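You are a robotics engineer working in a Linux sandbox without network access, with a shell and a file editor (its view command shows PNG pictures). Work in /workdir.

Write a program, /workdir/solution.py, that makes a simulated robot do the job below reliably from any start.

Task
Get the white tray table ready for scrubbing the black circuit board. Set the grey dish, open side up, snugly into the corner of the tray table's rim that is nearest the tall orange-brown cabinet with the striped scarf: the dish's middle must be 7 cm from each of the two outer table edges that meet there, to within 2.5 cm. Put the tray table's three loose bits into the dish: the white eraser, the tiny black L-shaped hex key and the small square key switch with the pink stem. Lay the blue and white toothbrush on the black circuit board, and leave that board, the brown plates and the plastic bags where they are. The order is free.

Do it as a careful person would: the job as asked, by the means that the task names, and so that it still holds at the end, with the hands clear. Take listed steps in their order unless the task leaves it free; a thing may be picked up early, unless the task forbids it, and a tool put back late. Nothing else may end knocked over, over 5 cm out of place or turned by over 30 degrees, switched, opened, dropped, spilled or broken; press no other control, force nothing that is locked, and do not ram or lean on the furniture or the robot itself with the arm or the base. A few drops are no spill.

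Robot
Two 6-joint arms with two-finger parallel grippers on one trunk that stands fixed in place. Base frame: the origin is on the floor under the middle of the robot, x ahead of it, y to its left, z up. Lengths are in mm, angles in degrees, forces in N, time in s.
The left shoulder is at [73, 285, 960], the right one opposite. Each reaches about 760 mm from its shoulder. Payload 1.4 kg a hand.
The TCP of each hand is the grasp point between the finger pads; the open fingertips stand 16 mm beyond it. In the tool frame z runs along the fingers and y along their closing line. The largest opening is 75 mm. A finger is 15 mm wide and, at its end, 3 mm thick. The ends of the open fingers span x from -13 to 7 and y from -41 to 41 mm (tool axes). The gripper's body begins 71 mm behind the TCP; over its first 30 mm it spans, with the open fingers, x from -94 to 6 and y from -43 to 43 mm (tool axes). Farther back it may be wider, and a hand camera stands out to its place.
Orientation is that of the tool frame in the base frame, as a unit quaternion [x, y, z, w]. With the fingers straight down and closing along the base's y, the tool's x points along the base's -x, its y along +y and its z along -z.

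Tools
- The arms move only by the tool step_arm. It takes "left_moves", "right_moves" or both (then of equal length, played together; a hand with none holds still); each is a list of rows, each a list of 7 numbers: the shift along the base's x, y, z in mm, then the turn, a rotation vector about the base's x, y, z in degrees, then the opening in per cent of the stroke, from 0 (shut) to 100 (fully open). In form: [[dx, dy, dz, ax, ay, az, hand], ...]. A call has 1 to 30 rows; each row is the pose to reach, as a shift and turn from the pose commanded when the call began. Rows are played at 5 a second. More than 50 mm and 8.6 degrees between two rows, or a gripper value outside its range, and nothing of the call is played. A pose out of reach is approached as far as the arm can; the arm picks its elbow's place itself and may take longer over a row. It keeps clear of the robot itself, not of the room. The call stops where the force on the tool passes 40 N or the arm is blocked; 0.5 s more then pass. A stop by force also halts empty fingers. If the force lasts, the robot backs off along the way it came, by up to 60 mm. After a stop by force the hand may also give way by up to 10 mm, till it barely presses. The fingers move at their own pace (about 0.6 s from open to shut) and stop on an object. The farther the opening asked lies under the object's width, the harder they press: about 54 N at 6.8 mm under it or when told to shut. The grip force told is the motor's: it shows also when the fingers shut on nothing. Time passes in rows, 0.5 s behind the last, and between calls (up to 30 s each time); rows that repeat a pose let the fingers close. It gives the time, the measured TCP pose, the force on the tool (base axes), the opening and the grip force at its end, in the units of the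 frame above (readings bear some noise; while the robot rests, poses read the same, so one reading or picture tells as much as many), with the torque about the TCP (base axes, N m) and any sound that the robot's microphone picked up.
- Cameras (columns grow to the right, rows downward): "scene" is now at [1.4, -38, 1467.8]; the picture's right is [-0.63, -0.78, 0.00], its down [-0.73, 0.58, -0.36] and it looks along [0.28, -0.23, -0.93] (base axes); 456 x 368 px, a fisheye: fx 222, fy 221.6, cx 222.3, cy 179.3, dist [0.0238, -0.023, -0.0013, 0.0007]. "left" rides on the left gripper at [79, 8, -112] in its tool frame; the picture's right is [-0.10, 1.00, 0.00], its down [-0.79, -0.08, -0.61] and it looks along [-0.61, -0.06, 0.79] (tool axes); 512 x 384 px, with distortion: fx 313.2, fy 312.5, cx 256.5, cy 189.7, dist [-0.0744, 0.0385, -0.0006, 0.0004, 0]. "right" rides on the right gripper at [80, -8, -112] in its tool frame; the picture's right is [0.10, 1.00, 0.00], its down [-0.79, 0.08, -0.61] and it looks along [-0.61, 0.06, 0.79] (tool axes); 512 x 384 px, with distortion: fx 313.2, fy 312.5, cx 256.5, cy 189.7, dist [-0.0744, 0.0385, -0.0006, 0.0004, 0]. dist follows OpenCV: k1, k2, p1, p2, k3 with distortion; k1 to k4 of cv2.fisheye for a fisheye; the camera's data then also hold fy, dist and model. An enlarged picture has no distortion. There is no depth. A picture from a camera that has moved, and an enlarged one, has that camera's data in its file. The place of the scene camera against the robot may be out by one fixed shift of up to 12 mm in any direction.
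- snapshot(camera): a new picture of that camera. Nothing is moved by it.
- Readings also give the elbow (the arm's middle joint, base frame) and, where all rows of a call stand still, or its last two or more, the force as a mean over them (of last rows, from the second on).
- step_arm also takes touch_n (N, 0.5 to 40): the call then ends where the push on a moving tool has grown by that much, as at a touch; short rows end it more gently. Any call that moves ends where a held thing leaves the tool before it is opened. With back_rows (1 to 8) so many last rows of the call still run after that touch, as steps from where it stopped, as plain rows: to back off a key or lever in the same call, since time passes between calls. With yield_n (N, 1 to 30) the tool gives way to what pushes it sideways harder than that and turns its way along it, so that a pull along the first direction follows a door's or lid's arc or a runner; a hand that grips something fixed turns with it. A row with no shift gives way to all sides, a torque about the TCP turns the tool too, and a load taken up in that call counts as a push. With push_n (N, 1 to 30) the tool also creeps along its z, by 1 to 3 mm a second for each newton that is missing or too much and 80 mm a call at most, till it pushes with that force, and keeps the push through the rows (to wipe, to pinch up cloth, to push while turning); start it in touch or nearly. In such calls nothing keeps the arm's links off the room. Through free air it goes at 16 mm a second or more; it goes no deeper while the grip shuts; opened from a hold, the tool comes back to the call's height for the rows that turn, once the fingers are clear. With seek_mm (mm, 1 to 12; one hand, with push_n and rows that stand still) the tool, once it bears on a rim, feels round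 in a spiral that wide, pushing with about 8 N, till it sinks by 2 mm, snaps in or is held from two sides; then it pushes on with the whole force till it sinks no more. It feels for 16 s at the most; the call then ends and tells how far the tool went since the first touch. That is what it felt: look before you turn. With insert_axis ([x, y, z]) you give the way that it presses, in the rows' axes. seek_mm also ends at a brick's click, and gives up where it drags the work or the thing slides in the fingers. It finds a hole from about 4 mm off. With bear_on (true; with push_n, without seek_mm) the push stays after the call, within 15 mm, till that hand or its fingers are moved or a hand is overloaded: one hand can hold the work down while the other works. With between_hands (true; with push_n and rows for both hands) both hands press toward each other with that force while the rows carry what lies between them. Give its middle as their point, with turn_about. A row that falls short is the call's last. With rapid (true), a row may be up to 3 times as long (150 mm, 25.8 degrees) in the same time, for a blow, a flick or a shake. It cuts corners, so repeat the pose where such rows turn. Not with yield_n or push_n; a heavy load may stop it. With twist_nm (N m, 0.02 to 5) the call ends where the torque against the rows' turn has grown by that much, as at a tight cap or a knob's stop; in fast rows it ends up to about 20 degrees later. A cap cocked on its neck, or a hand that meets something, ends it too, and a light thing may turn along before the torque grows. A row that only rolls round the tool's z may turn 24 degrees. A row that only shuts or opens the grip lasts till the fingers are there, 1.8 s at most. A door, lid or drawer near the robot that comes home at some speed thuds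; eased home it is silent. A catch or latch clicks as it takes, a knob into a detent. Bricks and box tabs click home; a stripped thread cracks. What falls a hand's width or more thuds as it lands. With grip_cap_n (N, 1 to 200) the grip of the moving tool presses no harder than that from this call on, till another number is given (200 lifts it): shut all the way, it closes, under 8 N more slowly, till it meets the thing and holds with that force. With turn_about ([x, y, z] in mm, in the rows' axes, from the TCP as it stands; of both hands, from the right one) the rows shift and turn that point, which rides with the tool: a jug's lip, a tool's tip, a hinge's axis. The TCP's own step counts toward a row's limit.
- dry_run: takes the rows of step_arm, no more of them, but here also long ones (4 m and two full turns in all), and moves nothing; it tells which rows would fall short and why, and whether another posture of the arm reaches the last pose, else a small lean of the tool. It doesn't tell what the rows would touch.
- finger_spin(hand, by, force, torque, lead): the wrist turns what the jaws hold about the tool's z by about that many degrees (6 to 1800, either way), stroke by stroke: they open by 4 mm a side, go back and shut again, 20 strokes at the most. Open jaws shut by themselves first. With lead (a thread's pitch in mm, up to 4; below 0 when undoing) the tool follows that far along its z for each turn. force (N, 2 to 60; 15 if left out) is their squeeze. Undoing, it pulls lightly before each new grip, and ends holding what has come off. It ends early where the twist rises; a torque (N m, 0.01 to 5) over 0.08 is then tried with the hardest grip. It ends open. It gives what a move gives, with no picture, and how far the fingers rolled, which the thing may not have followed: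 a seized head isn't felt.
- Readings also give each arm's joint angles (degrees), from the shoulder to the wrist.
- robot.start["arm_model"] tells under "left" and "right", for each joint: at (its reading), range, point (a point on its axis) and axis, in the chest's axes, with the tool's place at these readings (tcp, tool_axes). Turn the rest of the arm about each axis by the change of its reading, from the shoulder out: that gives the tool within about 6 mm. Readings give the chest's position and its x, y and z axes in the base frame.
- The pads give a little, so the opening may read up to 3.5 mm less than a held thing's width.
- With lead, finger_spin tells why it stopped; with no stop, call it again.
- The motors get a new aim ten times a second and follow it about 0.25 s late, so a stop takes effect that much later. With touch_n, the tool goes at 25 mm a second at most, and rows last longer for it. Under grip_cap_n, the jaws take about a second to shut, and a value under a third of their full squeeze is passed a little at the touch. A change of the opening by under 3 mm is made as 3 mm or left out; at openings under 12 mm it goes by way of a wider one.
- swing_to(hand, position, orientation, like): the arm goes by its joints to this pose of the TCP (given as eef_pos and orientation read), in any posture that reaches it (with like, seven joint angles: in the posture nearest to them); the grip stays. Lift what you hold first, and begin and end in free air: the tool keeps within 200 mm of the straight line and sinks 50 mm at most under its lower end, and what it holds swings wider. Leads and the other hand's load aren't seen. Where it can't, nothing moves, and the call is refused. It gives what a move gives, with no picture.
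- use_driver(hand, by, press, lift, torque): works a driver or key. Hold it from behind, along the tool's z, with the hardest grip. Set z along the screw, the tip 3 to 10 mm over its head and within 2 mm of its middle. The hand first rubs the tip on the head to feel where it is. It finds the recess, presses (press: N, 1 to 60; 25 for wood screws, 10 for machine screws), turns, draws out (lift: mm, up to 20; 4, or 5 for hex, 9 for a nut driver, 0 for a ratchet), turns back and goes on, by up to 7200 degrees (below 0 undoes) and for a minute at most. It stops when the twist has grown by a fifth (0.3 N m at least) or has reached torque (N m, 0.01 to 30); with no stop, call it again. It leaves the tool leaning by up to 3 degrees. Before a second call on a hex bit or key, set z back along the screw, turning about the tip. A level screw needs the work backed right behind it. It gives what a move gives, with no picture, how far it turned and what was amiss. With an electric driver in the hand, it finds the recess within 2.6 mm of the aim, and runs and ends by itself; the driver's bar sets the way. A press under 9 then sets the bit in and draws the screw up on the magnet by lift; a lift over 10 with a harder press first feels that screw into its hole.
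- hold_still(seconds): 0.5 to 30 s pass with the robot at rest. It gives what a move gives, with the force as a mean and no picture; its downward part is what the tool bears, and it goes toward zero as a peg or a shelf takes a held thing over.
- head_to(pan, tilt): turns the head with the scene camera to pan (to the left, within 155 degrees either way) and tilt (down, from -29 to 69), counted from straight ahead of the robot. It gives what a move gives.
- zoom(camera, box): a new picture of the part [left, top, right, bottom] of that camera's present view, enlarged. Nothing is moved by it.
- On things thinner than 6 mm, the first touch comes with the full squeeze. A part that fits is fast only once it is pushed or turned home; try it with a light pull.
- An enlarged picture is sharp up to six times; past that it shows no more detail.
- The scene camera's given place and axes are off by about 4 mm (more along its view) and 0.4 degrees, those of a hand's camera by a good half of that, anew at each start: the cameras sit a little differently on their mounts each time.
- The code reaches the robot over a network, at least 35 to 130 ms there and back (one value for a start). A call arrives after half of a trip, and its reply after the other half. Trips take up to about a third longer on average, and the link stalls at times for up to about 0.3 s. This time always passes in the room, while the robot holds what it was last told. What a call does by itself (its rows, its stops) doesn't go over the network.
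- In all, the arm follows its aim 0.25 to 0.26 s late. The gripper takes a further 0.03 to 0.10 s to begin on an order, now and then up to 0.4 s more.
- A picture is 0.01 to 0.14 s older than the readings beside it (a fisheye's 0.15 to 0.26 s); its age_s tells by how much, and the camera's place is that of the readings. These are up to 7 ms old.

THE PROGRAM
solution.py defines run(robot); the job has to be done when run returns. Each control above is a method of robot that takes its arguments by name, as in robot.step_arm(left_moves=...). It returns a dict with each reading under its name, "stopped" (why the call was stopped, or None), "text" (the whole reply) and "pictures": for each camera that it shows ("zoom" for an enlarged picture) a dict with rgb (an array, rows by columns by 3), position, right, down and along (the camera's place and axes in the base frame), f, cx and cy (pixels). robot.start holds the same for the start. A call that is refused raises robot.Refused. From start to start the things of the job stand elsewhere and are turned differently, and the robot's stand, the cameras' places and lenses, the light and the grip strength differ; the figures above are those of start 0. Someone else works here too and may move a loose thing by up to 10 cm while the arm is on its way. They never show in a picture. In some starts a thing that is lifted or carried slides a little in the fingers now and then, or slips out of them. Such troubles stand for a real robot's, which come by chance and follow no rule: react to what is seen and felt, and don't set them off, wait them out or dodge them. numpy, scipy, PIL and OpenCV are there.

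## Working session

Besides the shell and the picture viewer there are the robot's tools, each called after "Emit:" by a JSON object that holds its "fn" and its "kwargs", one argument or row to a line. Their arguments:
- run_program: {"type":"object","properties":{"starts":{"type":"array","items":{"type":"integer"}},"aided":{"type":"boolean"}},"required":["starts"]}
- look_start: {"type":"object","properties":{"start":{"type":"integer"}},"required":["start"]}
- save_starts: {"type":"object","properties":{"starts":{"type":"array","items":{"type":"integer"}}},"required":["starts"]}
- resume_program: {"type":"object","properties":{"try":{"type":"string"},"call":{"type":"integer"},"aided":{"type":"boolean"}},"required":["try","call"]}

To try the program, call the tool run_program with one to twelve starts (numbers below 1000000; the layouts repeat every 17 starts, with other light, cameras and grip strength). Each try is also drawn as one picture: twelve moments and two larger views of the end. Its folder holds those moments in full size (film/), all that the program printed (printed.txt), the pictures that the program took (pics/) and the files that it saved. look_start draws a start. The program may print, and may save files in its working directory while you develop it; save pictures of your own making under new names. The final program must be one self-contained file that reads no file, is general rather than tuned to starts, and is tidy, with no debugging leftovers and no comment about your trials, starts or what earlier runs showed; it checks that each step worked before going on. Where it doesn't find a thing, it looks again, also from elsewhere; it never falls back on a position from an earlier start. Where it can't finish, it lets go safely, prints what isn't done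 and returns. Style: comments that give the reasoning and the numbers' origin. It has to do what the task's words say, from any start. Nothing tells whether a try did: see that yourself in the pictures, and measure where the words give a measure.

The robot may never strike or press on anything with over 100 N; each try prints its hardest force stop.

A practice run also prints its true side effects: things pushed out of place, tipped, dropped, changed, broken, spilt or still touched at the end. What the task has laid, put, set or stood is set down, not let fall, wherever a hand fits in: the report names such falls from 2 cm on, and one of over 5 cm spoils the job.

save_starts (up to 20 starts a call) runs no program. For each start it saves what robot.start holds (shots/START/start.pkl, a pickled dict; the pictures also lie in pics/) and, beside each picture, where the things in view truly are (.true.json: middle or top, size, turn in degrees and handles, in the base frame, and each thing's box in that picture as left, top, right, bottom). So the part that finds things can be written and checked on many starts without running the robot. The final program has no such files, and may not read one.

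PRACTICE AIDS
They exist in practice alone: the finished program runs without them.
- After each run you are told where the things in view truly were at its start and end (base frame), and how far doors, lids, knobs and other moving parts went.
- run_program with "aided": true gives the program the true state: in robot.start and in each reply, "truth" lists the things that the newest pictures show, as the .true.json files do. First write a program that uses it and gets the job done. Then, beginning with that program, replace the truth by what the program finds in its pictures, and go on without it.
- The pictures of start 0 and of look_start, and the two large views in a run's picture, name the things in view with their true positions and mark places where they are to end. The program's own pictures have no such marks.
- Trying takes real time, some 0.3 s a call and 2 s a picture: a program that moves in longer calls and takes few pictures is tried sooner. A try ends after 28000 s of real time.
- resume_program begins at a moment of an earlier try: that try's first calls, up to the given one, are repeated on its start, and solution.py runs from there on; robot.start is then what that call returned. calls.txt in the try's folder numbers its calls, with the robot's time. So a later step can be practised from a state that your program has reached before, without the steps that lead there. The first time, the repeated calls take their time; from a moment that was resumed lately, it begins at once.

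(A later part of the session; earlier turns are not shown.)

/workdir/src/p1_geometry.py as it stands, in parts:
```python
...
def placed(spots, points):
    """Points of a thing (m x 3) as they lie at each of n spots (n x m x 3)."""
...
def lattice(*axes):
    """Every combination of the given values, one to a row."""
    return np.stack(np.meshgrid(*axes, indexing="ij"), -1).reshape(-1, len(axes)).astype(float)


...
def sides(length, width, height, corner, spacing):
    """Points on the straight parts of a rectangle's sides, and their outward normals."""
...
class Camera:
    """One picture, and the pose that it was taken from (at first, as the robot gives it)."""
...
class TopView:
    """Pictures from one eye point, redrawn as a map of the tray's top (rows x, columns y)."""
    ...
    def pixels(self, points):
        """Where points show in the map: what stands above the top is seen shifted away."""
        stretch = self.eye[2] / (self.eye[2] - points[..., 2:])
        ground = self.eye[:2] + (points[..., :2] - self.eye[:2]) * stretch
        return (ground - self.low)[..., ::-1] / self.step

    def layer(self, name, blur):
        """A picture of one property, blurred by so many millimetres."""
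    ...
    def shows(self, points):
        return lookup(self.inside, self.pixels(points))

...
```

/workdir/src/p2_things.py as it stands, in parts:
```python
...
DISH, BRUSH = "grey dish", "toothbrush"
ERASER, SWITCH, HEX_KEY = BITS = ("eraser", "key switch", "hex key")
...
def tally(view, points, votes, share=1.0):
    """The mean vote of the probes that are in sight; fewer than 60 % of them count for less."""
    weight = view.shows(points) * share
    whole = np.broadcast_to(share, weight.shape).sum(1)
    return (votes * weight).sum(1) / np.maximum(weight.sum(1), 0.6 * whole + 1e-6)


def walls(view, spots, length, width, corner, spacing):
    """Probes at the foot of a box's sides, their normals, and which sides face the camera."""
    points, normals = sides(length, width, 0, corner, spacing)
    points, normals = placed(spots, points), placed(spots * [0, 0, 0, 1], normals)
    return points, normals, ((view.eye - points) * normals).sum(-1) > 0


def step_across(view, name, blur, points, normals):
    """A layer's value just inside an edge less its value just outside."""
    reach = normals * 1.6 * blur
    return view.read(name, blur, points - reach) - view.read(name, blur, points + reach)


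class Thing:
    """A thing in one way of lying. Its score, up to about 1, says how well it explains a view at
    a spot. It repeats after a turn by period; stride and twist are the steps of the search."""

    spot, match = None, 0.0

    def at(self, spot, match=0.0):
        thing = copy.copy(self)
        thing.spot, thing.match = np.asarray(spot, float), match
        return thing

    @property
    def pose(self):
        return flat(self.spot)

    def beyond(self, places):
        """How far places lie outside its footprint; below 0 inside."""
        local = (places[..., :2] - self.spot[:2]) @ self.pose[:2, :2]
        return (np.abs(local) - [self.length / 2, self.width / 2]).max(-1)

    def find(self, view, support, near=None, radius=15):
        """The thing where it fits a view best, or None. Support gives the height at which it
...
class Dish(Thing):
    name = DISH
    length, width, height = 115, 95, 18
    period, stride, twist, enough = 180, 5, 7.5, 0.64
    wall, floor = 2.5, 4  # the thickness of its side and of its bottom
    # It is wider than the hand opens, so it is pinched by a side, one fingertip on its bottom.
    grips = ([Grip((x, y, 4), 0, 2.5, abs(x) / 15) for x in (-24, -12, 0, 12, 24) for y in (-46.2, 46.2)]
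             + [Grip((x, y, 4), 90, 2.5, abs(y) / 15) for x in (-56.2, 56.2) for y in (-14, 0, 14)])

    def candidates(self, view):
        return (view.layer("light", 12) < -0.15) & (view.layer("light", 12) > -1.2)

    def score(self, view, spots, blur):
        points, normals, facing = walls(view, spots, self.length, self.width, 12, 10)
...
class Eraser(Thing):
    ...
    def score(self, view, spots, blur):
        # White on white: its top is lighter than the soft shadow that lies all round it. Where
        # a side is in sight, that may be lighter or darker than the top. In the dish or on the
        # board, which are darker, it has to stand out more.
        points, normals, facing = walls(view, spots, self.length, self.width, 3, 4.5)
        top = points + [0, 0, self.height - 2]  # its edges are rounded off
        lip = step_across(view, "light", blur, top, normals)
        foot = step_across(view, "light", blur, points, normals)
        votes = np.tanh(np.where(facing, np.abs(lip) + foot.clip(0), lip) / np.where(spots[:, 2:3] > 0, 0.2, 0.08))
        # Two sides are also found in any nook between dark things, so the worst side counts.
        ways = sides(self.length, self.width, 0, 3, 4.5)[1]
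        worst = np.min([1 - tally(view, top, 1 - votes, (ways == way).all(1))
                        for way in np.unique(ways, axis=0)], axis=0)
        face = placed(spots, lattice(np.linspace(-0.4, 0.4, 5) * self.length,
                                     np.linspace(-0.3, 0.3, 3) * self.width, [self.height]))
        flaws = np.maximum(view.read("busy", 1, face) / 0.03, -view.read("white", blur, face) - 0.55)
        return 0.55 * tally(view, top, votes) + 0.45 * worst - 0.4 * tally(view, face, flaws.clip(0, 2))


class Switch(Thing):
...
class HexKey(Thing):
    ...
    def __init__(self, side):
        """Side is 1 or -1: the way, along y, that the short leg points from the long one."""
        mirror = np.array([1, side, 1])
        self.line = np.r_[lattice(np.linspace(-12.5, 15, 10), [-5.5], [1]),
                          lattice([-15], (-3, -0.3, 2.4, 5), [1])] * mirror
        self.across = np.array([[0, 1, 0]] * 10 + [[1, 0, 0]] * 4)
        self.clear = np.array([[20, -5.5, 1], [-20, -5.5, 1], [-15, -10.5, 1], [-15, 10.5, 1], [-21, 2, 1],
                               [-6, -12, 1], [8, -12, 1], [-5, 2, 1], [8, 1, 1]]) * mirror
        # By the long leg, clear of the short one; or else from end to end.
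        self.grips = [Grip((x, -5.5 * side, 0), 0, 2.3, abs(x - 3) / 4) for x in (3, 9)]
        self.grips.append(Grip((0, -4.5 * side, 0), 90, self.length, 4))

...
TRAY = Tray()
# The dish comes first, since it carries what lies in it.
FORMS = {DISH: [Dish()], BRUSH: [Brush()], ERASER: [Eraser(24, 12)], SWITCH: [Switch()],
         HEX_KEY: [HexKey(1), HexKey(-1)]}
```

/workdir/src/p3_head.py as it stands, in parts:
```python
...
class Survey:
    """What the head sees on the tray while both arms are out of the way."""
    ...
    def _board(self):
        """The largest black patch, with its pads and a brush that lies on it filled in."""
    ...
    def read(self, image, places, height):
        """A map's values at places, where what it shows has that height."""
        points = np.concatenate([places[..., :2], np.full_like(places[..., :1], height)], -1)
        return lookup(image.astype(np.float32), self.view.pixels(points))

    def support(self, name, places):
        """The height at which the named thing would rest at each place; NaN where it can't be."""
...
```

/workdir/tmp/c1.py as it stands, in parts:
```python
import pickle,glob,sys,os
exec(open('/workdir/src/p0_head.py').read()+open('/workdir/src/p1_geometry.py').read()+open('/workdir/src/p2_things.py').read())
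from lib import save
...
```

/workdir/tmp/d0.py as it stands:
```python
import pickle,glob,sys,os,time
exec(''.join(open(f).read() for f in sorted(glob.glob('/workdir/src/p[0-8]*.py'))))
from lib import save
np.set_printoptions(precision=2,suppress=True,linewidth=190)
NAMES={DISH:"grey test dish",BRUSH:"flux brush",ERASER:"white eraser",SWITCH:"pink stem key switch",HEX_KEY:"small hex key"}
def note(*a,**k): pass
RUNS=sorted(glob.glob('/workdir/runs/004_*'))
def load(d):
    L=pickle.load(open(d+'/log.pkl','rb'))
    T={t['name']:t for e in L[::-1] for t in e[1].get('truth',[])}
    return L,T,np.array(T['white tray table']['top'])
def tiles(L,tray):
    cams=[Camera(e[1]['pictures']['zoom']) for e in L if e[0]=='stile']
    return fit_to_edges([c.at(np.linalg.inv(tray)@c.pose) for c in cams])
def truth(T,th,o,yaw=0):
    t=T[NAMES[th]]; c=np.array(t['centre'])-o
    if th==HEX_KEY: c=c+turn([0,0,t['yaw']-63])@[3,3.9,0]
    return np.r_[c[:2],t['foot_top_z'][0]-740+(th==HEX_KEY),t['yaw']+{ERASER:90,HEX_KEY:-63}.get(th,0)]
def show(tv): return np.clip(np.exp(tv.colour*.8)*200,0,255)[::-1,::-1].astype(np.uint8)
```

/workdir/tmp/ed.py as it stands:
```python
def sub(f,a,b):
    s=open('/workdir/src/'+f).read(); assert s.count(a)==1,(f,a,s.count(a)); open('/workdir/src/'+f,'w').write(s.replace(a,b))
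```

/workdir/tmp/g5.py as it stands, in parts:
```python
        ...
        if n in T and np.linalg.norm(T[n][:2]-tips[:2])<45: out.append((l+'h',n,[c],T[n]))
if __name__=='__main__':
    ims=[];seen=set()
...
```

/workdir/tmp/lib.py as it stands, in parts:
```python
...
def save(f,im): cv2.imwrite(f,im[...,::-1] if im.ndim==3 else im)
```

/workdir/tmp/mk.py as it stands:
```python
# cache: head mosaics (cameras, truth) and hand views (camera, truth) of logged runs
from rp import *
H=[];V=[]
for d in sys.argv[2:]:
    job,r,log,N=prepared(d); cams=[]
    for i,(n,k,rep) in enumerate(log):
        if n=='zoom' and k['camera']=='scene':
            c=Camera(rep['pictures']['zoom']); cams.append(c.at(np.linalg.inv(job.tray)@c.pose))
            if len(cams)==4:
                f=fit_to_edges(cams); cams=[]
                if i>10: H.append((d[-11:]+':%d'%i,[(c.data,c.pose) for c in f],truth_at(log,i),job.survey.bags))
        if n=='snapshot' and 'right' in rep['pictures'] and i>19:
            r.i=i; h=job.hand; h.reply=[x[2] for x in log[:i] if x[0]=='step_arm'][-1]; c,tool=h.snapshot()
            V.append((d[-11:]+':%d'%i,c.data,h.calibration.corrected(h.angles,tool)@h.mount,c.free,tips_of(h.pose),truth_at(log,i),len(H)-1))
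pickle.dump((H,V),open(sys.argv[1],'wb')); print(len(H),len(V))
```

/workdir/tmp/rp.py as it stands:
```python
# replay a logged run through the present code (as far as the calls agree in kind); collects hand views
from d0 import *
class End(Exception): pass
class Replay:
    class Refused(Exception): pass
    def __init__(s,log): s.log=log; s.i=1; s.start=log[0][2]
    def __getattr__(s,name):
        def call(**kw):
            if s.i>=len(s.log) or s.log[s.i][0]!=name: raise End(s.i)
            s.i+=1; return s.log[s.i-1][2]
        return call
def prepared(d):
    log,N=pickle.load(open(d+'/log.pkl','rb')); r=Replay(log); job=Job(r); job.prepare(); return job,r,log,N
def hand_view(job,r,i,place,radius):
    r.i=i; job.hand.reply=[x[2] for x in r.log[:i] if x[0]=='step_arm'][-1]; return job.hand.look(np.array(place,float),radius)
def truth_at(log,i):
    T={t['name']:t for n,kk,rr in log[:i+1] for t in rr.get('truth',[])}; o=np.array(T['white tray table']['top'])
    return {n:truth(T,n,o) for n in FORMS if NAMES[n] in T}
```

View /workdir/tmp/a.png

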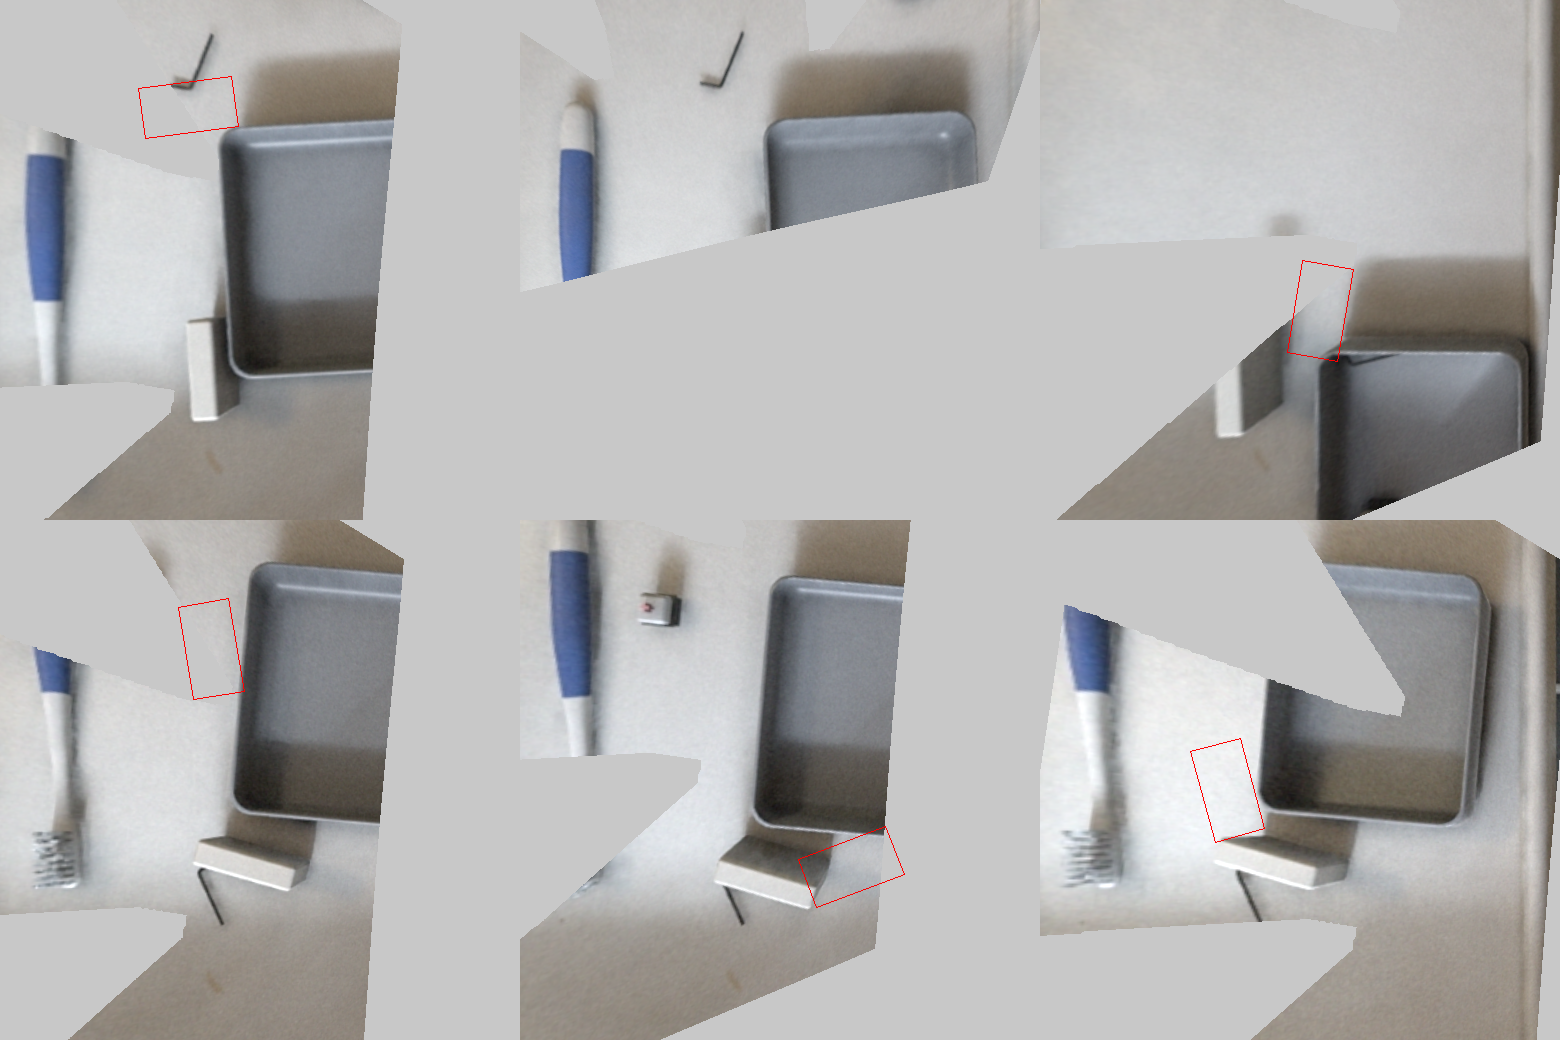

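```bash
cd /workdir/tmp; cat ed.py; cp -r ../src ../src_bak010; cat > e2.py <<'E'
from ed import sub
sub('p2_things.py','''    spot, match = None, 0.0
''','''    spot, match = None, 0.0
    rounding = 0  # of its footprint's corners
    middle = (0, 0, 0)  # of its mass, in its own frame
''')
sub('p2_things.py','''        return (np.abs(local) - [self.length / 2, self.width / 2]).max(-1)
''','''        past = np.abs(local) - [self.length / 2, self.width / 2] + self.rounding
        return np.linalg.norm(past.clip(0), axis=-1) + past.max(-1).clip(None, 0) - self.rounding

    def in_sight(self, view):
        """The share of its outline that a view shows."""
        return view.shows(placed(self.spot, sides(self.length + 6, self.width + 6, self.height, 0, 5)[0])).mean()
''')
sub('p2_things.py','''    wall, floor = 2.5, 4  # the thickness of its side and of its bottom
''','''    wall, floor, rounding = 2.5, 4, 10  # the thickness of its side and of its bottom; its corners
''')
sub('p2_things.py','''        self.across = np.array([[0, 1, 0]] * 10 + [[1, 0, 0]] * 4)
''','''        self.across = np.array([[0, 1, 0]] * 10 + [[1, 0, 0]] * 4)
        self.middle = self.line.mean(0)
''')
sub('p2_things.py','''        face = placed(spots, lattice(np.linspace(-0.4, 0.4, 5) * self.length,
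                                     np.linspace(-0.3, 0.3, 3) * self.width, [self.height]))
''','''        face = placed(spots, lattice(np.linspace(-1, 1, 5) * (self.length / 2 - 5),
                                     np.linspace(-1, 1, 3) * (self.width / 2 - 5), [self.height]))
''')
sub('p2_things.py','''ERASER: [Eraser(24, 12)], SWITCH: [Switch()],
         HEX_KEY''','''ERASER: [Eraser(24, 12), Eraser(12, 24)],
         SWITCH: [Switch()], HEX_KEY''')
E
python e2.py; python mk.py c10.pkl ../runs/010_start41 ../runs/010_start43 ../runs/010_start39 ../runs/010_start36
cat > h2.py <<'E'
# eraser forms in head mosaics: true and best false per form
from d0 import *
def sv(h):
    S=Survey.__new__(Survey); S.view=TopView([Camera(d).at(p) for d,p in h[1]],-TRAY.half,TRAY.half,.6); S.places=S.view.ground[...,:2]
    S.rim=(np.abs(S.places)>TRAY.half-TRAY.rim_width).any(-1); S.board=S._board(); S.bags=h[3]; S.things={n:FORMS[n][0].at(h[2][n]) for n in (DISH,BRUSH)}; return S
if __name__=='__main__':
  H,V=pickle.load(open(sys.argv[1],'rb'))
  for h in H[::int(sys.argv[2])]:
    S=sv(h); sp=h[2][ERASER]; far=lambda p:np.abs(p-sp[:2]).max(1)>20; out=[]
    for D in FORMS[ERASER]:
        D=copy.copy(D); D.enough=-1
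        t=D.find(S.view,lambda p:np.where(far(p),np.nan,S.support(ERASER,p))); f=D.find(S.view,lambda p:np.where(far(p),S.support(ERASER,p),np.nan))
        out+=['|',t and '%.2f %s'%(t.match,np.round(t.spot-[*sp[:2],0,0])), f and 'F %.2f %s'%(f.match,np.round(f.spot[:3]))]
    print(h[0],np.round(sp),*out,flush=True)
E
(python h2.py c10.pkl 4 > h2a.txt &  python h2.py c7.pkl 3 > h2b.txt; wait); cat h2a.txt h2b.txt
```

```text
def sub(f,a,b):
    s=open('/workdir/src/'+f).read(); assert s.count(a)==1,(f,a,s.count(a)); open('/workdir/src/'+f,'w').write(s.replace(a,b))
57 271
010_start41:22 [-206.  -11.    0.    2.] | 0.89 [-2.  1.  0.  1.] F 0.39 [-128.   53.    0.] | 0.35 [ -6.   2.   0. 167.] F 0.85 [240. 173.   0.]
010_start41:78 [-140.  -55.    0.  -87.] | 0.13 [13. 15.  0. 95.] F 0.44 [ 25. 123.   0.] | 0.24 [ 13.  20.   0. 169.] F 0.85 [ 240. -162.    0.]
010_start41:124 [-140.  -55.    0.  -87.] | 0.14 [13. 15.  0. 94.] F 0.44 [ 25. 122.   0.] | 0.26 [ 14.  20.   0. 166.] F 0.85 [240. 173.   0.]
010_start41:265 [-141.  -54.    0.  185.] | 0.33 [ 23. -19.   0. 110.] F 0.38 [-113.  169.    0.] | 0.34 [  4. -19.   0. 154.] F 0.85 [240. 173.   0.]
010_start41:364 [-141.  -54.    0.  185.] | 0.16 [ 21. -20.   0. 106.] F 0.34 [-126.  170.    0.] | 0.26 [ 16.  19.   0. 173.] F 0.85 [240. 173.   0.]
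010_start43:70 [-129.  -75.    0.   45.] | 0.46 [-1. -1.  0. 71.] F 0.42 [ 24. 121.   0.] | 0.77 [-10.   4.   0.  75.] F 0.85 [ 240. -163.    0.]
010_start43:107 [-129.  -75.    0.   45.] | 0.47 [ 0. -1.  0. 71.] F 0.41 [ 24. 121.   0.] | 0.77 [-10.   4.   0.  75.] F 0.85 [ 240. -163.    0.]
010_start43:201 [-127.  -76.    0.   92.] | 0.45 [ 1. -1.  0. 68.] F 0.40 [ 23. 122.   0.] | 0.71 [-9.  4.  0. 71.] F 0.85 [ 240. -163.    0.]
010_start43:379 [-127.  -76.    0.  246.] | 0.56 [ 0. -1.  0. 71.] F 0.39 [-138.  167.    0.] | 0.75 [-9.  4.  0. 71.] F 0.85 [ 240. -163.    0.]
010_start43:432 [-127.  -76.    0.  246.] | 0.56 [ 0. -1.  0. 71.] F 0.39 [-137.  167.    0.] | 0.74 [-9.  4.  0. 71.] F 0.85 [ 240. -163.    0.]
010_start39:52 [ -56. -133.    4.  181.] | 0.74 [-1.  0.  4.  0.] F 0.39 [-137.   -1.    0.] | 0.43 [-9.  0.  4.  2.] F 0.85 [240. 173.   0.]
010_start39:165 [ -56. -135.    4.  180.] | 0.76 [-1.  1.  4.  0.] F 0.37 [ 24. 123.   0.] | 0.43 [-10.   1.   4.   2.] F 0.85 [240. 173.   0.]
010_start36:65 [ -34. -115.    4.   -5.] | 0.76 [ 0.  0.  4. -5.] F 0.39 [ 25. 123.   0.] | 0.32 [-10.   1.   4.   4.] F 0.86 [ 238. -160.    0.]
010_start36:202 [ -34. -116.    4.   -4.] | 0.76 [ 0.  0.  4. -4.] F 0.40 [ 23. 110.   0.] | 0.33 [-10.   1.   4.   4.] F 0.86 [ 238. -159.    0.]
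010_start36:433 [-198. -149.    4.    1.] | 0.79 [-0.  0.  4.  1.] F 0.37 [ 25. 126.   0.] | 0.56 [-7.  0.  4.  2.] F 0.84 [239. 174.   0.]
007_start17:22 [-190.  -11.    0.  161.] | 0.82 [ -1.   0.   0. 160.] F 0.39 [-127.   52.    0.] | 0.27 [-7.  3.  0.  0.] F 0.86 [240. 166.   0.]
007_start17:115 [ -46. -136.    4.  158.] | 0.71 [  0.   0.   4. 157.] F 0.42 [-130.  168.    0.] | 0.23 [ -8.   6.   4. 140.] F 0.86 [240. 169.   0.]
007_start18:22 [-214.  -35.    0.  183.] | 0.89 [-1.  1.  0.  3.] F 0.39 [ 23. 112.   0.] | 0.43 [-6.  1.  0. 14.] F 0.86 [240. 168.   0.]
007_start18:93 [ -51. -144.    4.  196.] | 0.72 [-1.  0.  4. 15.] F 0.38 [ 26. 123.   0.] | 0.50 [-8. -1.  4. 14.] F 0.86 [240. 168.   0.]
007_start18:178 [-198. -145.    4.  193.] | 0.77 [-1.  0.  4. 14.] F 0.38 [-135.  168.    0.] | 0.61 [-5. -0.  4. 13.] F 0.86 [240. 168.   0.]
007_start21:82 [-101. -112.    4.  177.] | 0.74 [-0.  1.  4. -3.] F 0.36 [ 25. 127.   0.] | 0.42 [-9.  2.  4.  1.] F 0.86 [238. 176.   0.]
007_start21:170 [-201. -147.    4.  179.] | 0.77 [ 0.  1.  4. -2.] F 0.32 [-20. 163.   0.] | 0.60 [-7.  2.  4. -1.] F 0.86 [238. 176.   0.]
007_start23:83 [ -57. -129.    4.  196.] | 0.72 [-1. -0.  4. 16.] F 0.43 [ 25. 122.   0.] | 0.52 [-7. -1.  4. 15.] F 0.83 [ 241. -124.    0.]
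007_start23:170 [-201. -146.    4.  196.] | 0.76 [-2. -1.  4. 16.] F 0.40 [-127.  168.    0.] | 0.66 [-5. -1.  4. 16.] F 0.83 [ 241. -125.    0.]
007_start28:87 [ -32. -128.    4.  214.] | 0.71 [-1. -1.  4. 34.] F 0.40 [-136.   56.    0.] | 0.54 [-7. -0.  4. 35.] F 0.87 [240. 168.   0.]
007_start28:181 [-201. -140.    4.  209.] | 0.74 [-1.  0.  4. 29.] F 0.38 [-134.  168.    0.] | 0.55 [-3.  0.  4. 29.] F 0.87 [240. 168.   0.]
007_start29:85 [ -61. -126.    4.  241.] | 0.67 [-0.  0.  4. 61.] F 0.41 [ 25. 114.   0.] | 0.67 [-3.  2.  4. 61.] F 0.85 [240. 169.   0.]
007_start29:175 [-205. -143.    4.  240.] | 0.76 [-1.  1.  4. 61.] F 0.38 [-114.  168.    0.] | 0.50 [-1.  2.  4. 61.] F 0.86 [240. 169.   0.]
007_start30:91 [-55. -85.   4. 117.] | 0.78 [ -1.   1.   4. 117.] F 0.39 [-126.   53.    0.] | 0.52 [ -5.   7.   4. 116.] F 0.85 [240. 175.   0.]
007_start30:183 [-201. -130.    4.  121.] | 0.78 [ -1.   0.   4. 120.] F 0.39 [-136.  169.    0.] | 0.19 [ -6.   7.   4. 104.] F 0.85 [240. 175.   0.]
007_start32:87 [ -61. -120.    4.  -90.] | 0.70 [-0.  1.  4. 90.] F 0.39 [ 24. 109.   0.] | 0.70 [-3.  6.  4. 90.] F 0.87 [239. 172.   0.]
007_start32:175 [-205. -134.    4.  -90.] | 0.74 [-0.  1.  4. 90.] F 0.34 [-148. -136.    4.] | 0.60 [-1.  5.  4. 90.] F 0.87 [238. 172.   0.]
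```

```bash
cd /workdir/tmp; cat > h3.py <<'E'
from h2 import *
def find(self, view, support, near=None, radius=15):
    sc=self.score
    corners=lattice((-1,1),(-1,1),[0])*[self.length/2+3,self.width/2+3,0]+[0,0,self.height]
    D=copy.copy(self); D.score=lambda v,s,b: sc(v,s,b)-2*(v.shows(placed(s,corners)).min(1)<0.5)
    return Thing.find(D,view,support,near,radius)
class E2(Eraser):
    s=0.08
    def candidates(self, view):
        return (view.layer("white",3)>-0.8) & (view.layer("busy", 2) < 0.04) & (view.layer("busy", 8) > 0.007)
    def score(self, view, spots, blur):
        points, normals, facing = walls(view, spots, self.length, self.width, 3, 4.5)
        top = points + [0, 0, self.height - 2]
        lip = step_across(view, "light", blur, top, normals)
        foot = step_across(view, "light", blur, points, normals)
        ways = sides(self.length, self.width, 0, 3, 4.5)[1]
        s=np.where(spots[:, 2:3] > 0, 0.2, self.s); ed=[];ft=[];fw=[]
        for way in np.unique(ways, axis=0):
            m=(ways==way).all(1)
            ed.append(np.abs(np.tanh(lip[:,m]/s).mean(1))); ft.append(np.abs(np.tanh(foot[:,m]/s).mean(1))); fw.append(facing[:,m].mean(1))
        ed,ft,fw=map(np.array,(ed,ft,fw))
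        side=np.where(fw>.5,(ed+ft)/2,ed)
        face = placed(spots, lattice(np.linspace(-1, 1, 5) * (self.length / 2 - 5), np.linspace(-1, 1, 3) * (self.width / 2 - 4), [self.height]))
        flaws = np.maximum(view.read("busy", 1, face) / 0.03, -view.read("white", blur, face) - 0.55)
        l=view.read("light",blur,face)
        return 0.55*side.mean(0)+0.45*side.min(0)-0.4*tally(view, face, flaws.clip(0, 2))-3*l.std(1)
if __name__=='__main__':
  H,V=pickle.load(open(sys.argv[1],'rb'))
  for h in H[::int(sys.argv[2])]:
    S=sv(h); sp=h[2][ERASER]; far=lambda p:np.abs(p-sp[:2]).max(1)>20; out=[]
    for D in (E2(24,12),E2(12,24)):
        D=copy.copy(D); D.enough=-1
        t=find(D,S.view,lambda p:np.where(far(p),np.nan,S.support(ERASER,p))); f=find(D,S.view,lambda p:np.where(far(p),S.support(ERASER,p),np.nan))
        out+=['|',t and '%.2f %s'%(t.match,np.round(t.spot-[*sp[:2],0,0])), f and 'F %.2f %s'%(f.match,np.round(f.spot[:3]))]
    print(h[0],np.round(sp),*out,flush=True)
E
time (python h3.py c10.pkl 5 > h2a.txt &  python h3.py c7.pkl 5 > h2b.txt; wait); cat h2a.txt h2b.txt
```

```text
010_start41:22 [-206.  -11.    0.    2.] | 0.61 [-2.  1.  0.  1.] F 0.17 [ -0. 156.   0.] | 0.20 [-6.  2.  0. 11.] F 0.24 [ -7. 149.   0.]
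010_start41:90 [-140.  -55.    0.  -87.] | -0.22 [12. 14.  0. 88.] F 0.16 [136. -47.   0.] | 0.52 [-2.  1.  0.  5.] F 0.31 [ 11. 120.   0.]
010_start41:192 [-140.  -55.    0.  -87.] | -0.19 [11. 14.  0. 90.] F 0.17 [-21. 163.   0.] | 0.53 [-3.  1.  0.  4.] F 0.24 [ -7. 149.   0.]
010_start41:331 [-141.  -54.    0.  185.] | -0.12 [ 15. -20.   0.  47.] F 0.16 [137. -47.   0.] | 0.62 [-0.  1.  0.  1.] F 0.26 [-127. -152.    0.]
010_start43:70 [-129.  -75.    0.   45.] | 0.06 [ 2. -2.  0. 73.] F 0.17 [ -1. 155.   0.] | 0.43 [-10.   4.   0.  75.] F 0.26 [97. 71.  0.]
010_start43:116 [-129.  -75.    0.   45.] | 0.06 [ 2. -2.  0. 73.] F 0.15 [  1. 155.   0.] | 0.44 [-10.   4.   0.  75.] F 0.20 [-24. 163.   0.]
010_start43:302 [-127.  -76.    0.  246.] | 0.04 [ 2. -2.  0. 70.] F 0.16 [  1. 155.   0.] | 0.36 [-9.  4.  0. 72.] F 0.26 [98. 71.  0.]
010_start43:421 [-127.  -76.    0.  246.] | 0.03 [ 2. -2.  0. 70.] F 0.16 [ -1. 155.   0.] | 0.37 [-9.  4.  0. 72.] F 0.24 [ -8. 153.   0.]
010_start39:52 [ -56. -133.    4.  181.] | 0.52 [-0. -1.  4.  1.] F 0.16 [ -1. 157.   0.] | 0.29 [ -9.   1.   4. 183.] F 0.25 [ 16. 114.   0.]
010_start39:193 [-199. -147.    4.  182.] | 0.38 [-1. -0.  4.  1.] F 0.16 [-14. 163.   0.] | 0.11 [-7.  1.  4.  4.] F 0.22 [-27. 164.   0.]
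010_start36:120 [ -34. -116.    4.   -4.] | 0.49 [ 0. -1.  4. -3.] F 0.15 [ -1. 157.   0.] | 0.15 [ -9.   4.   4. 156.] F 0.22 [-28. 164.   0.]
010_start36:372 [-198. -148.    4.    1.] | 0.51 [-0. -1.  4.  1.] F 0.18 [ -1. 157.   0.] | 0.24 [-7.  1.  4.  2.] F 0.21 [28. 77.  0.]
007_start17:22 [-190.  -11.    0.  161.] | 0.14 [ -2.   0.   0. 159.] F 0.16 [ -1. 156.   0.] | 0.11 [-14. -14.   0. 160.] F 0.21 [-32. 163.   0.]
007_start17:175 [-203. -142.    4.  151.] | 0.40 [ -0.  -1.   4. 151.] F 0.17 [  0. 156.   0.] | 0.04 [ -7.   3.   4. 141.] F 0.22 [-33. 163.   0.]
007_start18:119 [ -51. -145.    4.  196.] | 0.54 [-1.  0.  4. 16.] F 0.16 [ -1. 155.   0.] | 0.22 [-8.  3.  4.  8.] F 0.25 [ -9. 153.   0.]
007_start21:82 [-101. -112.    4.  177.] | 0.51 [ 0. -0.  4. -2.] F 0.16 [ -2. 158.   0.] | 0.29 [-9.  2.  4.  1.] F 0.21 [28. 79.  0.]
007_start23:53 [ -57. -129.    4.  196.] | 0.53 [-0. -1.  4. 16.] F 0.15 [-19. 163.   0.] | 0.26 [-8.  1.  4. 22.] F 0.28 [ 11. 119.   0.]
007_start28:22 [-186.  -28.    0.  219.] | 0.06 [ 0. -0.  0. 38.] F 0.16 [ -1. 156.   0.] | 0.11 [ 11. -23.   0.  73.] F 0.28 [ -8. 151.   0.]
007_start28:181 [-201. -140.    4.  209.] | 0.42 [-1. -0.  4. 29.] F 0.15 [-17. 163.   0.] | 0.11 [-4.  2.  4. 37.] F 0.26 [ -8. 152.   0.]
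007_start29:145 [ -61. -126.    4.  241.] | 0.46 [ 1. -0.  4. 62.] F 0.17 [-17. 163.   0.] | 0.31 [-4.  3.  4. 61.] F 0.26 [ -8. 150.   0.]
007_start30:121 [-55. -85.   4. 117.] | 0.51 [  0.   1.   4. 117.] F 0.14 [-20. 163.   0.] | 0.25 [ -5.   7.   4. 116.] F 0.22 [-29. 163.   0.]
007_start32:87 [ -61. -120.    4.  -90.] | 0.50 [ 1.  1.  4. 89.] F 0.18 [-16. 163.   0.] | 0.21 [-4.  5.  4. 91.] F 0.39 [ 10. 119.   0.]
real	0m51.768s
user	1m32.069s
sys	0m2.080s
```

```bash
cd /workdir/tmp; cat > h4.py <<'E'
from h3 import *
H,V=pickle.load(open('c10.pkl','rb')); ims=[]
for lab,spots in (('010_start41:90',[[-140,-55,0,3]]),('010_start41:331',[[-141,-54,0,1]]),('010_start43:70',[[-129,-75,0,73]])):
    h=[h for h in H if h[0]==lab][0]; sp=h[2][ERASER]
    tv=TopView([Camera(d).at(p) for d,p in h[1]],sp[:2]-45,sp[:2]+45,.18); im=show(tv).copy(); raw=im.copy()
    for s in spots:
        for z,c in ((0,(255,0,0)),(22,(0,0,255))):
            p=tv.pixels(placed(np.array(s,float),lattice([0],[0],[z])+[[22.5,6,0],[22.5,-6,0],[-22.5,-6,0],[-22.5,6,0]]))[0]
            p=np.array(im.shape[1::-1])-1-p; cv2.polylines(im,[p.round().astype(np.int32)],True,c,1)
    ims.append(np.vstack([raw,im]))
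save('a.png',np.hstack(ims))
log,N=pickle.load(open('../runs/010_start43/log.pkl','rb')); print([t for t in log[70][2]['truth']+log[69][2]['truth']+log[68][2]['truth']+log[67][2]['truth'] if 'eraser' in t['name']][:1])
E
python h4.py
```

```text
[{'name': 'white eraser', 'centre': [421.0, -225.0, 752.0], 'size': [24.0, 45.0, 12.0], 'yaw': -45.0, 'tilt': 90, 'foot_top_z': [740.0, 764.0]}]
```

View /workdir/tmp/a.png

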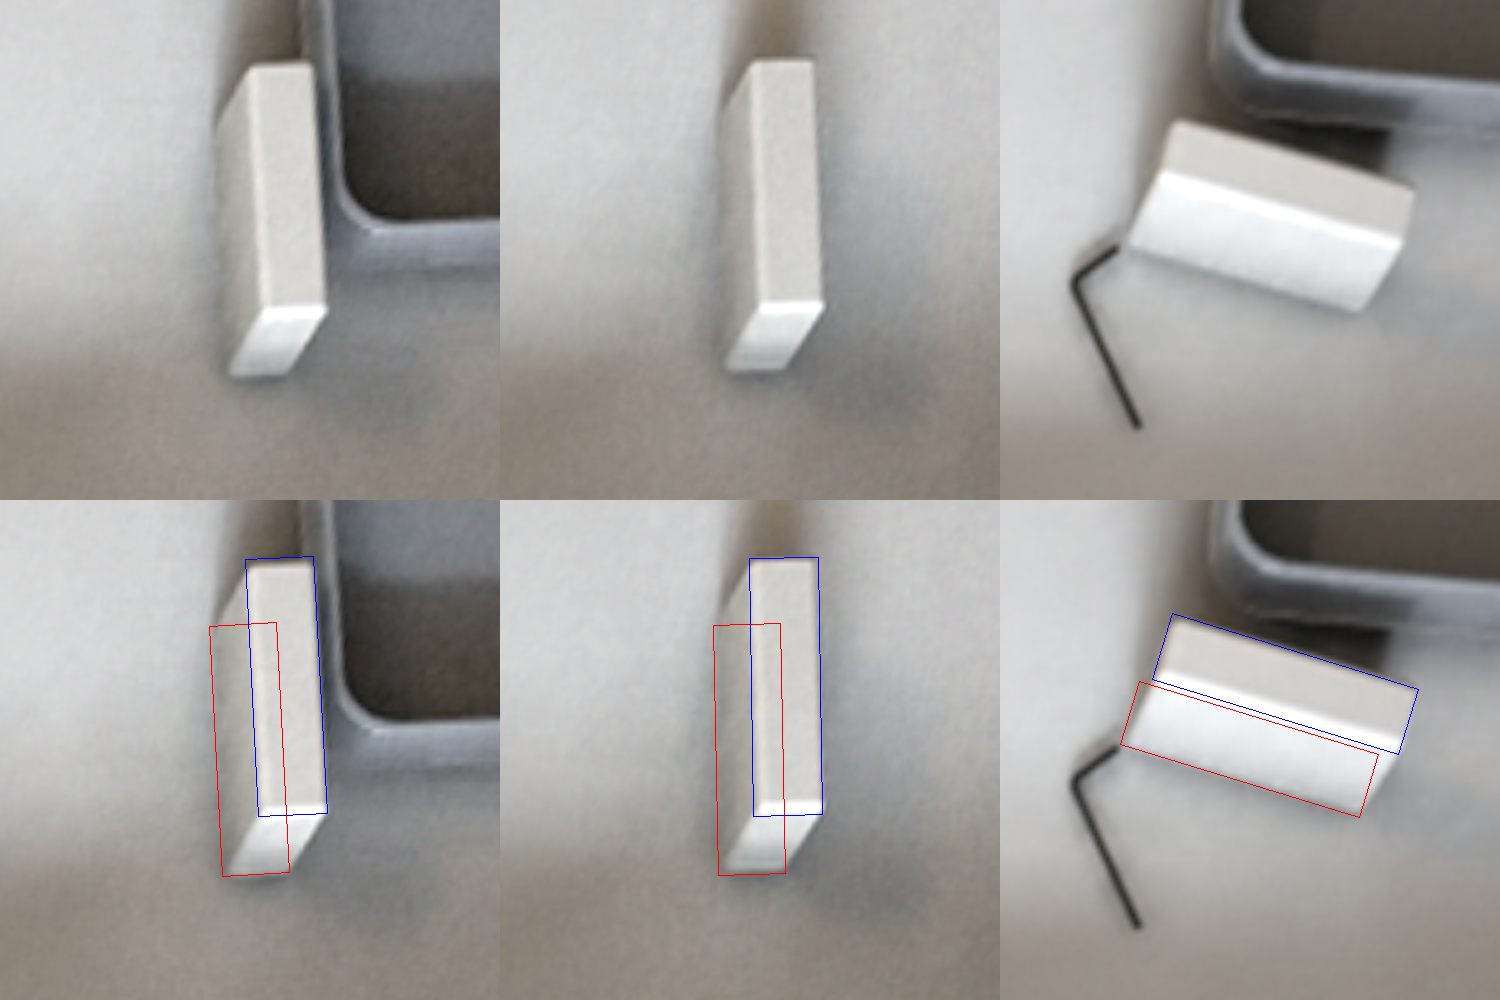

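```bash
cd /workdir/tmp; cat > h5.py <<'E'
from h3 import *
class E3(Eraser):
    s=0.06; sharp=0.4; dw=1; fl=.3
    def candidates(self, view):
        return (view.layer("white",3)>-0.8) & (view.layer("busy", 2) < 0.04) & (view.layer("busy", 8) > 0.005)
    def score(self, view, spots, blur):
        points, normals, facing = walls(view, spots, self.length-self.dw, self.width-self.dw, 1.5, 3)
        outline = points + np.where(facing[...,None], [0,0,.5], [0, 0, self.height - 1.5])
        step = step_across(view, "light", blur, outline, normals)-self.sharp*step_across(view, "light", 3*blur, outline, normals)
        ways = sides(self.length-self.dw, self.width-self.dw, 0, 1.5, 3)[1]
        s=np.where(spots[:, 2:3] > 0, 2.5*self.s, self.s); ed=[]
        for way in np.unique(ways, axis=0):
            m=(ways==way).all(1); ed.append(np.abs(np.tanh(step[:,m]/s).mean(1)))
        side=np.array(ed)
        face = placed(spots, lattice(np.linspace(-1, 1, 5) * (self.length / 2 - 5), [0], [self.height/2,self.height]))
        flaws = np.maximum(view.read("busy", 1, face) / 0.04, -view.read("white", blur, face) - 0.55)
        return 0.5*side.mean(0)+0.5*side.min(0)-self.fl*tally(view, face, flaws.clip(0, 2))
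if __name__=='__main__':
  H,V=pickle.load(open(sys.argv[1],'rb'))
  for h in H[1::int(sys.argv[2])]:
    S=sv(h); sp=h[2][ERASER]; far=lambda p:np.abs(p-sp[:2]).max(1)>20; out=[]
    for kw in (dict(),dict(sharp=0),dict(s=.04,fl=.5)):
        D=E3(12,24); D.enough=-1; D.__dict__.update(kw); D.stride=2; D.twist=9
        t=find(D,S.view,lambda p:np.where(far(p),np.nan,S.support(ERASER,p))); f=find(D,S.view,lambda p:np.where(far(p),S.support(ERASER,p),np.nan))
        out+=['|',t and '%.2f %s'%(t.match,np.round(t.spot-[*sp[:2],0,0])), f and 'F %.2f %s'%(f.match,np.round(f.spot[:2]))]
    print(h[0][4:],*out,flush=True)
E
time (python h5.py c10.pkl 6 > h2a.txt &  python h5.py c7.pkl 6 > h2b.txt; wait); cat h2a.txt h2b.txt
```

```text
start41:47 | 0.45 [-1.  1.  0.  3.] F 0.36 [20. 92.] | 0.61 [-2. -1.  0.  3.] F 0.63 [ 20. 119.] | 0.39 [-4.  1.  0.  3.] F 0.40 [20. 92.]
start41:113 | 0.50 [-3.  0.  0.  2.] F 0.32 [20. 93.] | 0.59 [-2. -1.  0.  3.] F 0.61 [ 20. 120.] | 0.45 [-3.  0.  0.  2.] F 0.35 [20. 92.]
start41:281 | 0.51 [-2.  1.  0.  1.] F 0.30 [ -8. 146.] | 0.63 [-0.  1.  0.  0.] F 0.53 [ 21. 119.] | 0.49 [-2.  0.  0.  1.] F 0.34 [ -9. 147.]
start43:60 | 0.77 [-2.  0.  0. 74.] F 0.28 [ -7. 145.] | 0.84 [-1. -0.  0. 74.] F 0.66 [ 20. 118.] | 0.74 [-2.  0.  0. 74.] F 0.27 [-21.  75.]
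start43:116 | 0.77 [-2.  0.  0. 74.] F 0.26 [-10. 145.] | 0.84 [-1. -0.  0. 74.] F 0.66 [ 20. 118.] | 0.74 [-2.  0.  0. 74.] F 0.32 [ -7. 151.]
start43:362 | 0.76 [-0. -1.  0. 71.] F 0.28 [ -7. 145.] | 0.82 [-1. -1.  0. 71.] F 0.54 [-92. -69.] | 0.69 [-0. -1.  0. 71.] F 0.37 [-10. 150.]
start43:442 | 0.75 [-0. -0.  0. 71.] F 0.29 [ -7. 145.] | 0.82 [-1. -1.  0. 70.] F 0.56 [-92. -69.] | 0.69 [-0. -0.  0. 71.] F 0.32 [  23. -150.]
start39:135 | 0.51 [-7.  1.  4.  0.] F 0.32 [19. 92.] | 0.42 [-9.  1.  4.  6.] F 0.65 [ 21. 115.] | 0.55 [-10.   1.   4.   1.] F 0.33 [19. 92.]
start36:94 | 0.52 [ -5.   1.   4. 176.] F 0.35 [ -9. 154.] | 0.41 [-8.  2.  4. 10.] F 0.56 [ 20. 119.] | 0.58 [ -5.   1.   4. 176.] F 0.39 [ -25. -134.]
start36:372 | 0.51 [-2. -1.  4.  1.] F 0.33 [ 28. 127.] | 0.51 [-5.  0.  4.  6.] F 0.52 [-221.  -53.] | 0.56 [-2. -1.  4.  1.] F 0.34 [-11. 153.]
start17:53 | 0.31 [-10.   4.   4. 168.] F 0.29 [ 10. 121.] | 0.33 [-11.  -0.   4. 159.] F 0.61 [ 19. 118.] | 0.26 [-10.   4.   4. 168.] F 0.25 [ 204. -150.]
start18:30 | 0.76 [-2.  2.  0. 18.] F 0.30 [ -8. 147.] | 0.79 [-4.  0.  0. 20.] F 0.61 [ 20. 119.] | 0.67 [-3.  1.  0. 18.] F 0.31 [ 11. 122.]
start21:22 | 0.39 [  8.  -1.   0. 174.] F 0.33 [ -9. 151.] | 0.42 [  9.   2.   0. 166.] F 0.54 [ 16. 114.] | 0.44 [  6.  -0.   0. 173.] F 0.28 [100.  73.]
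start23:22 | 0.80 [-3.  0.  0. 11.] F 0.30 [94. 72.] | 0.46 [-6. -2.  0. 16.] F 0.60 [ 21. 117.] | 0.75 [-3.  1.  0. 12.] F 0.36 [95. 74.]
start28:22 | 0.80 [-1.  2.  0. 39.] F 0.31 [ 16. 123.] | 0.82 [-1.  1.  0. 39.] F 0.62 [ 20. 119.] | 0.77 [-1.  2.  0. 38.] F 0.35 [ 12. 119.]
start29:22 | 0.87 [-1.  1.  0. 60.] F 0.35 [ 22. 113.] | 0.93 [-2.  1.  0. 61.] F 0.61 [ 21. 115.] | 0.87 [-1.  1.  0. 61.] F 0.39 [ 22. 113.]
start30:22 | 0.62 [ -2.   1.   0. 114.] F 0.32 [19. 94.] | 0.63 [ 15.  12.   0. 115.] F 0.62 [ 20. 119.] | 0.67 [ -1.   1.   0. 118.] F 0.34 [19. 94.]
start32:22 | 0.77 [-2. -1.  0. 55.] F 0.34 [ -9. 150.] | 0.82 [-1.  1.  0. 54.] F 0.56 [ 20. 120.] | 0.79 [-2. -1.  0. 55.] F 0.29 [19. 92.]
real	4m25.861s
user	7m43.282s
sys	0m45.356s
```

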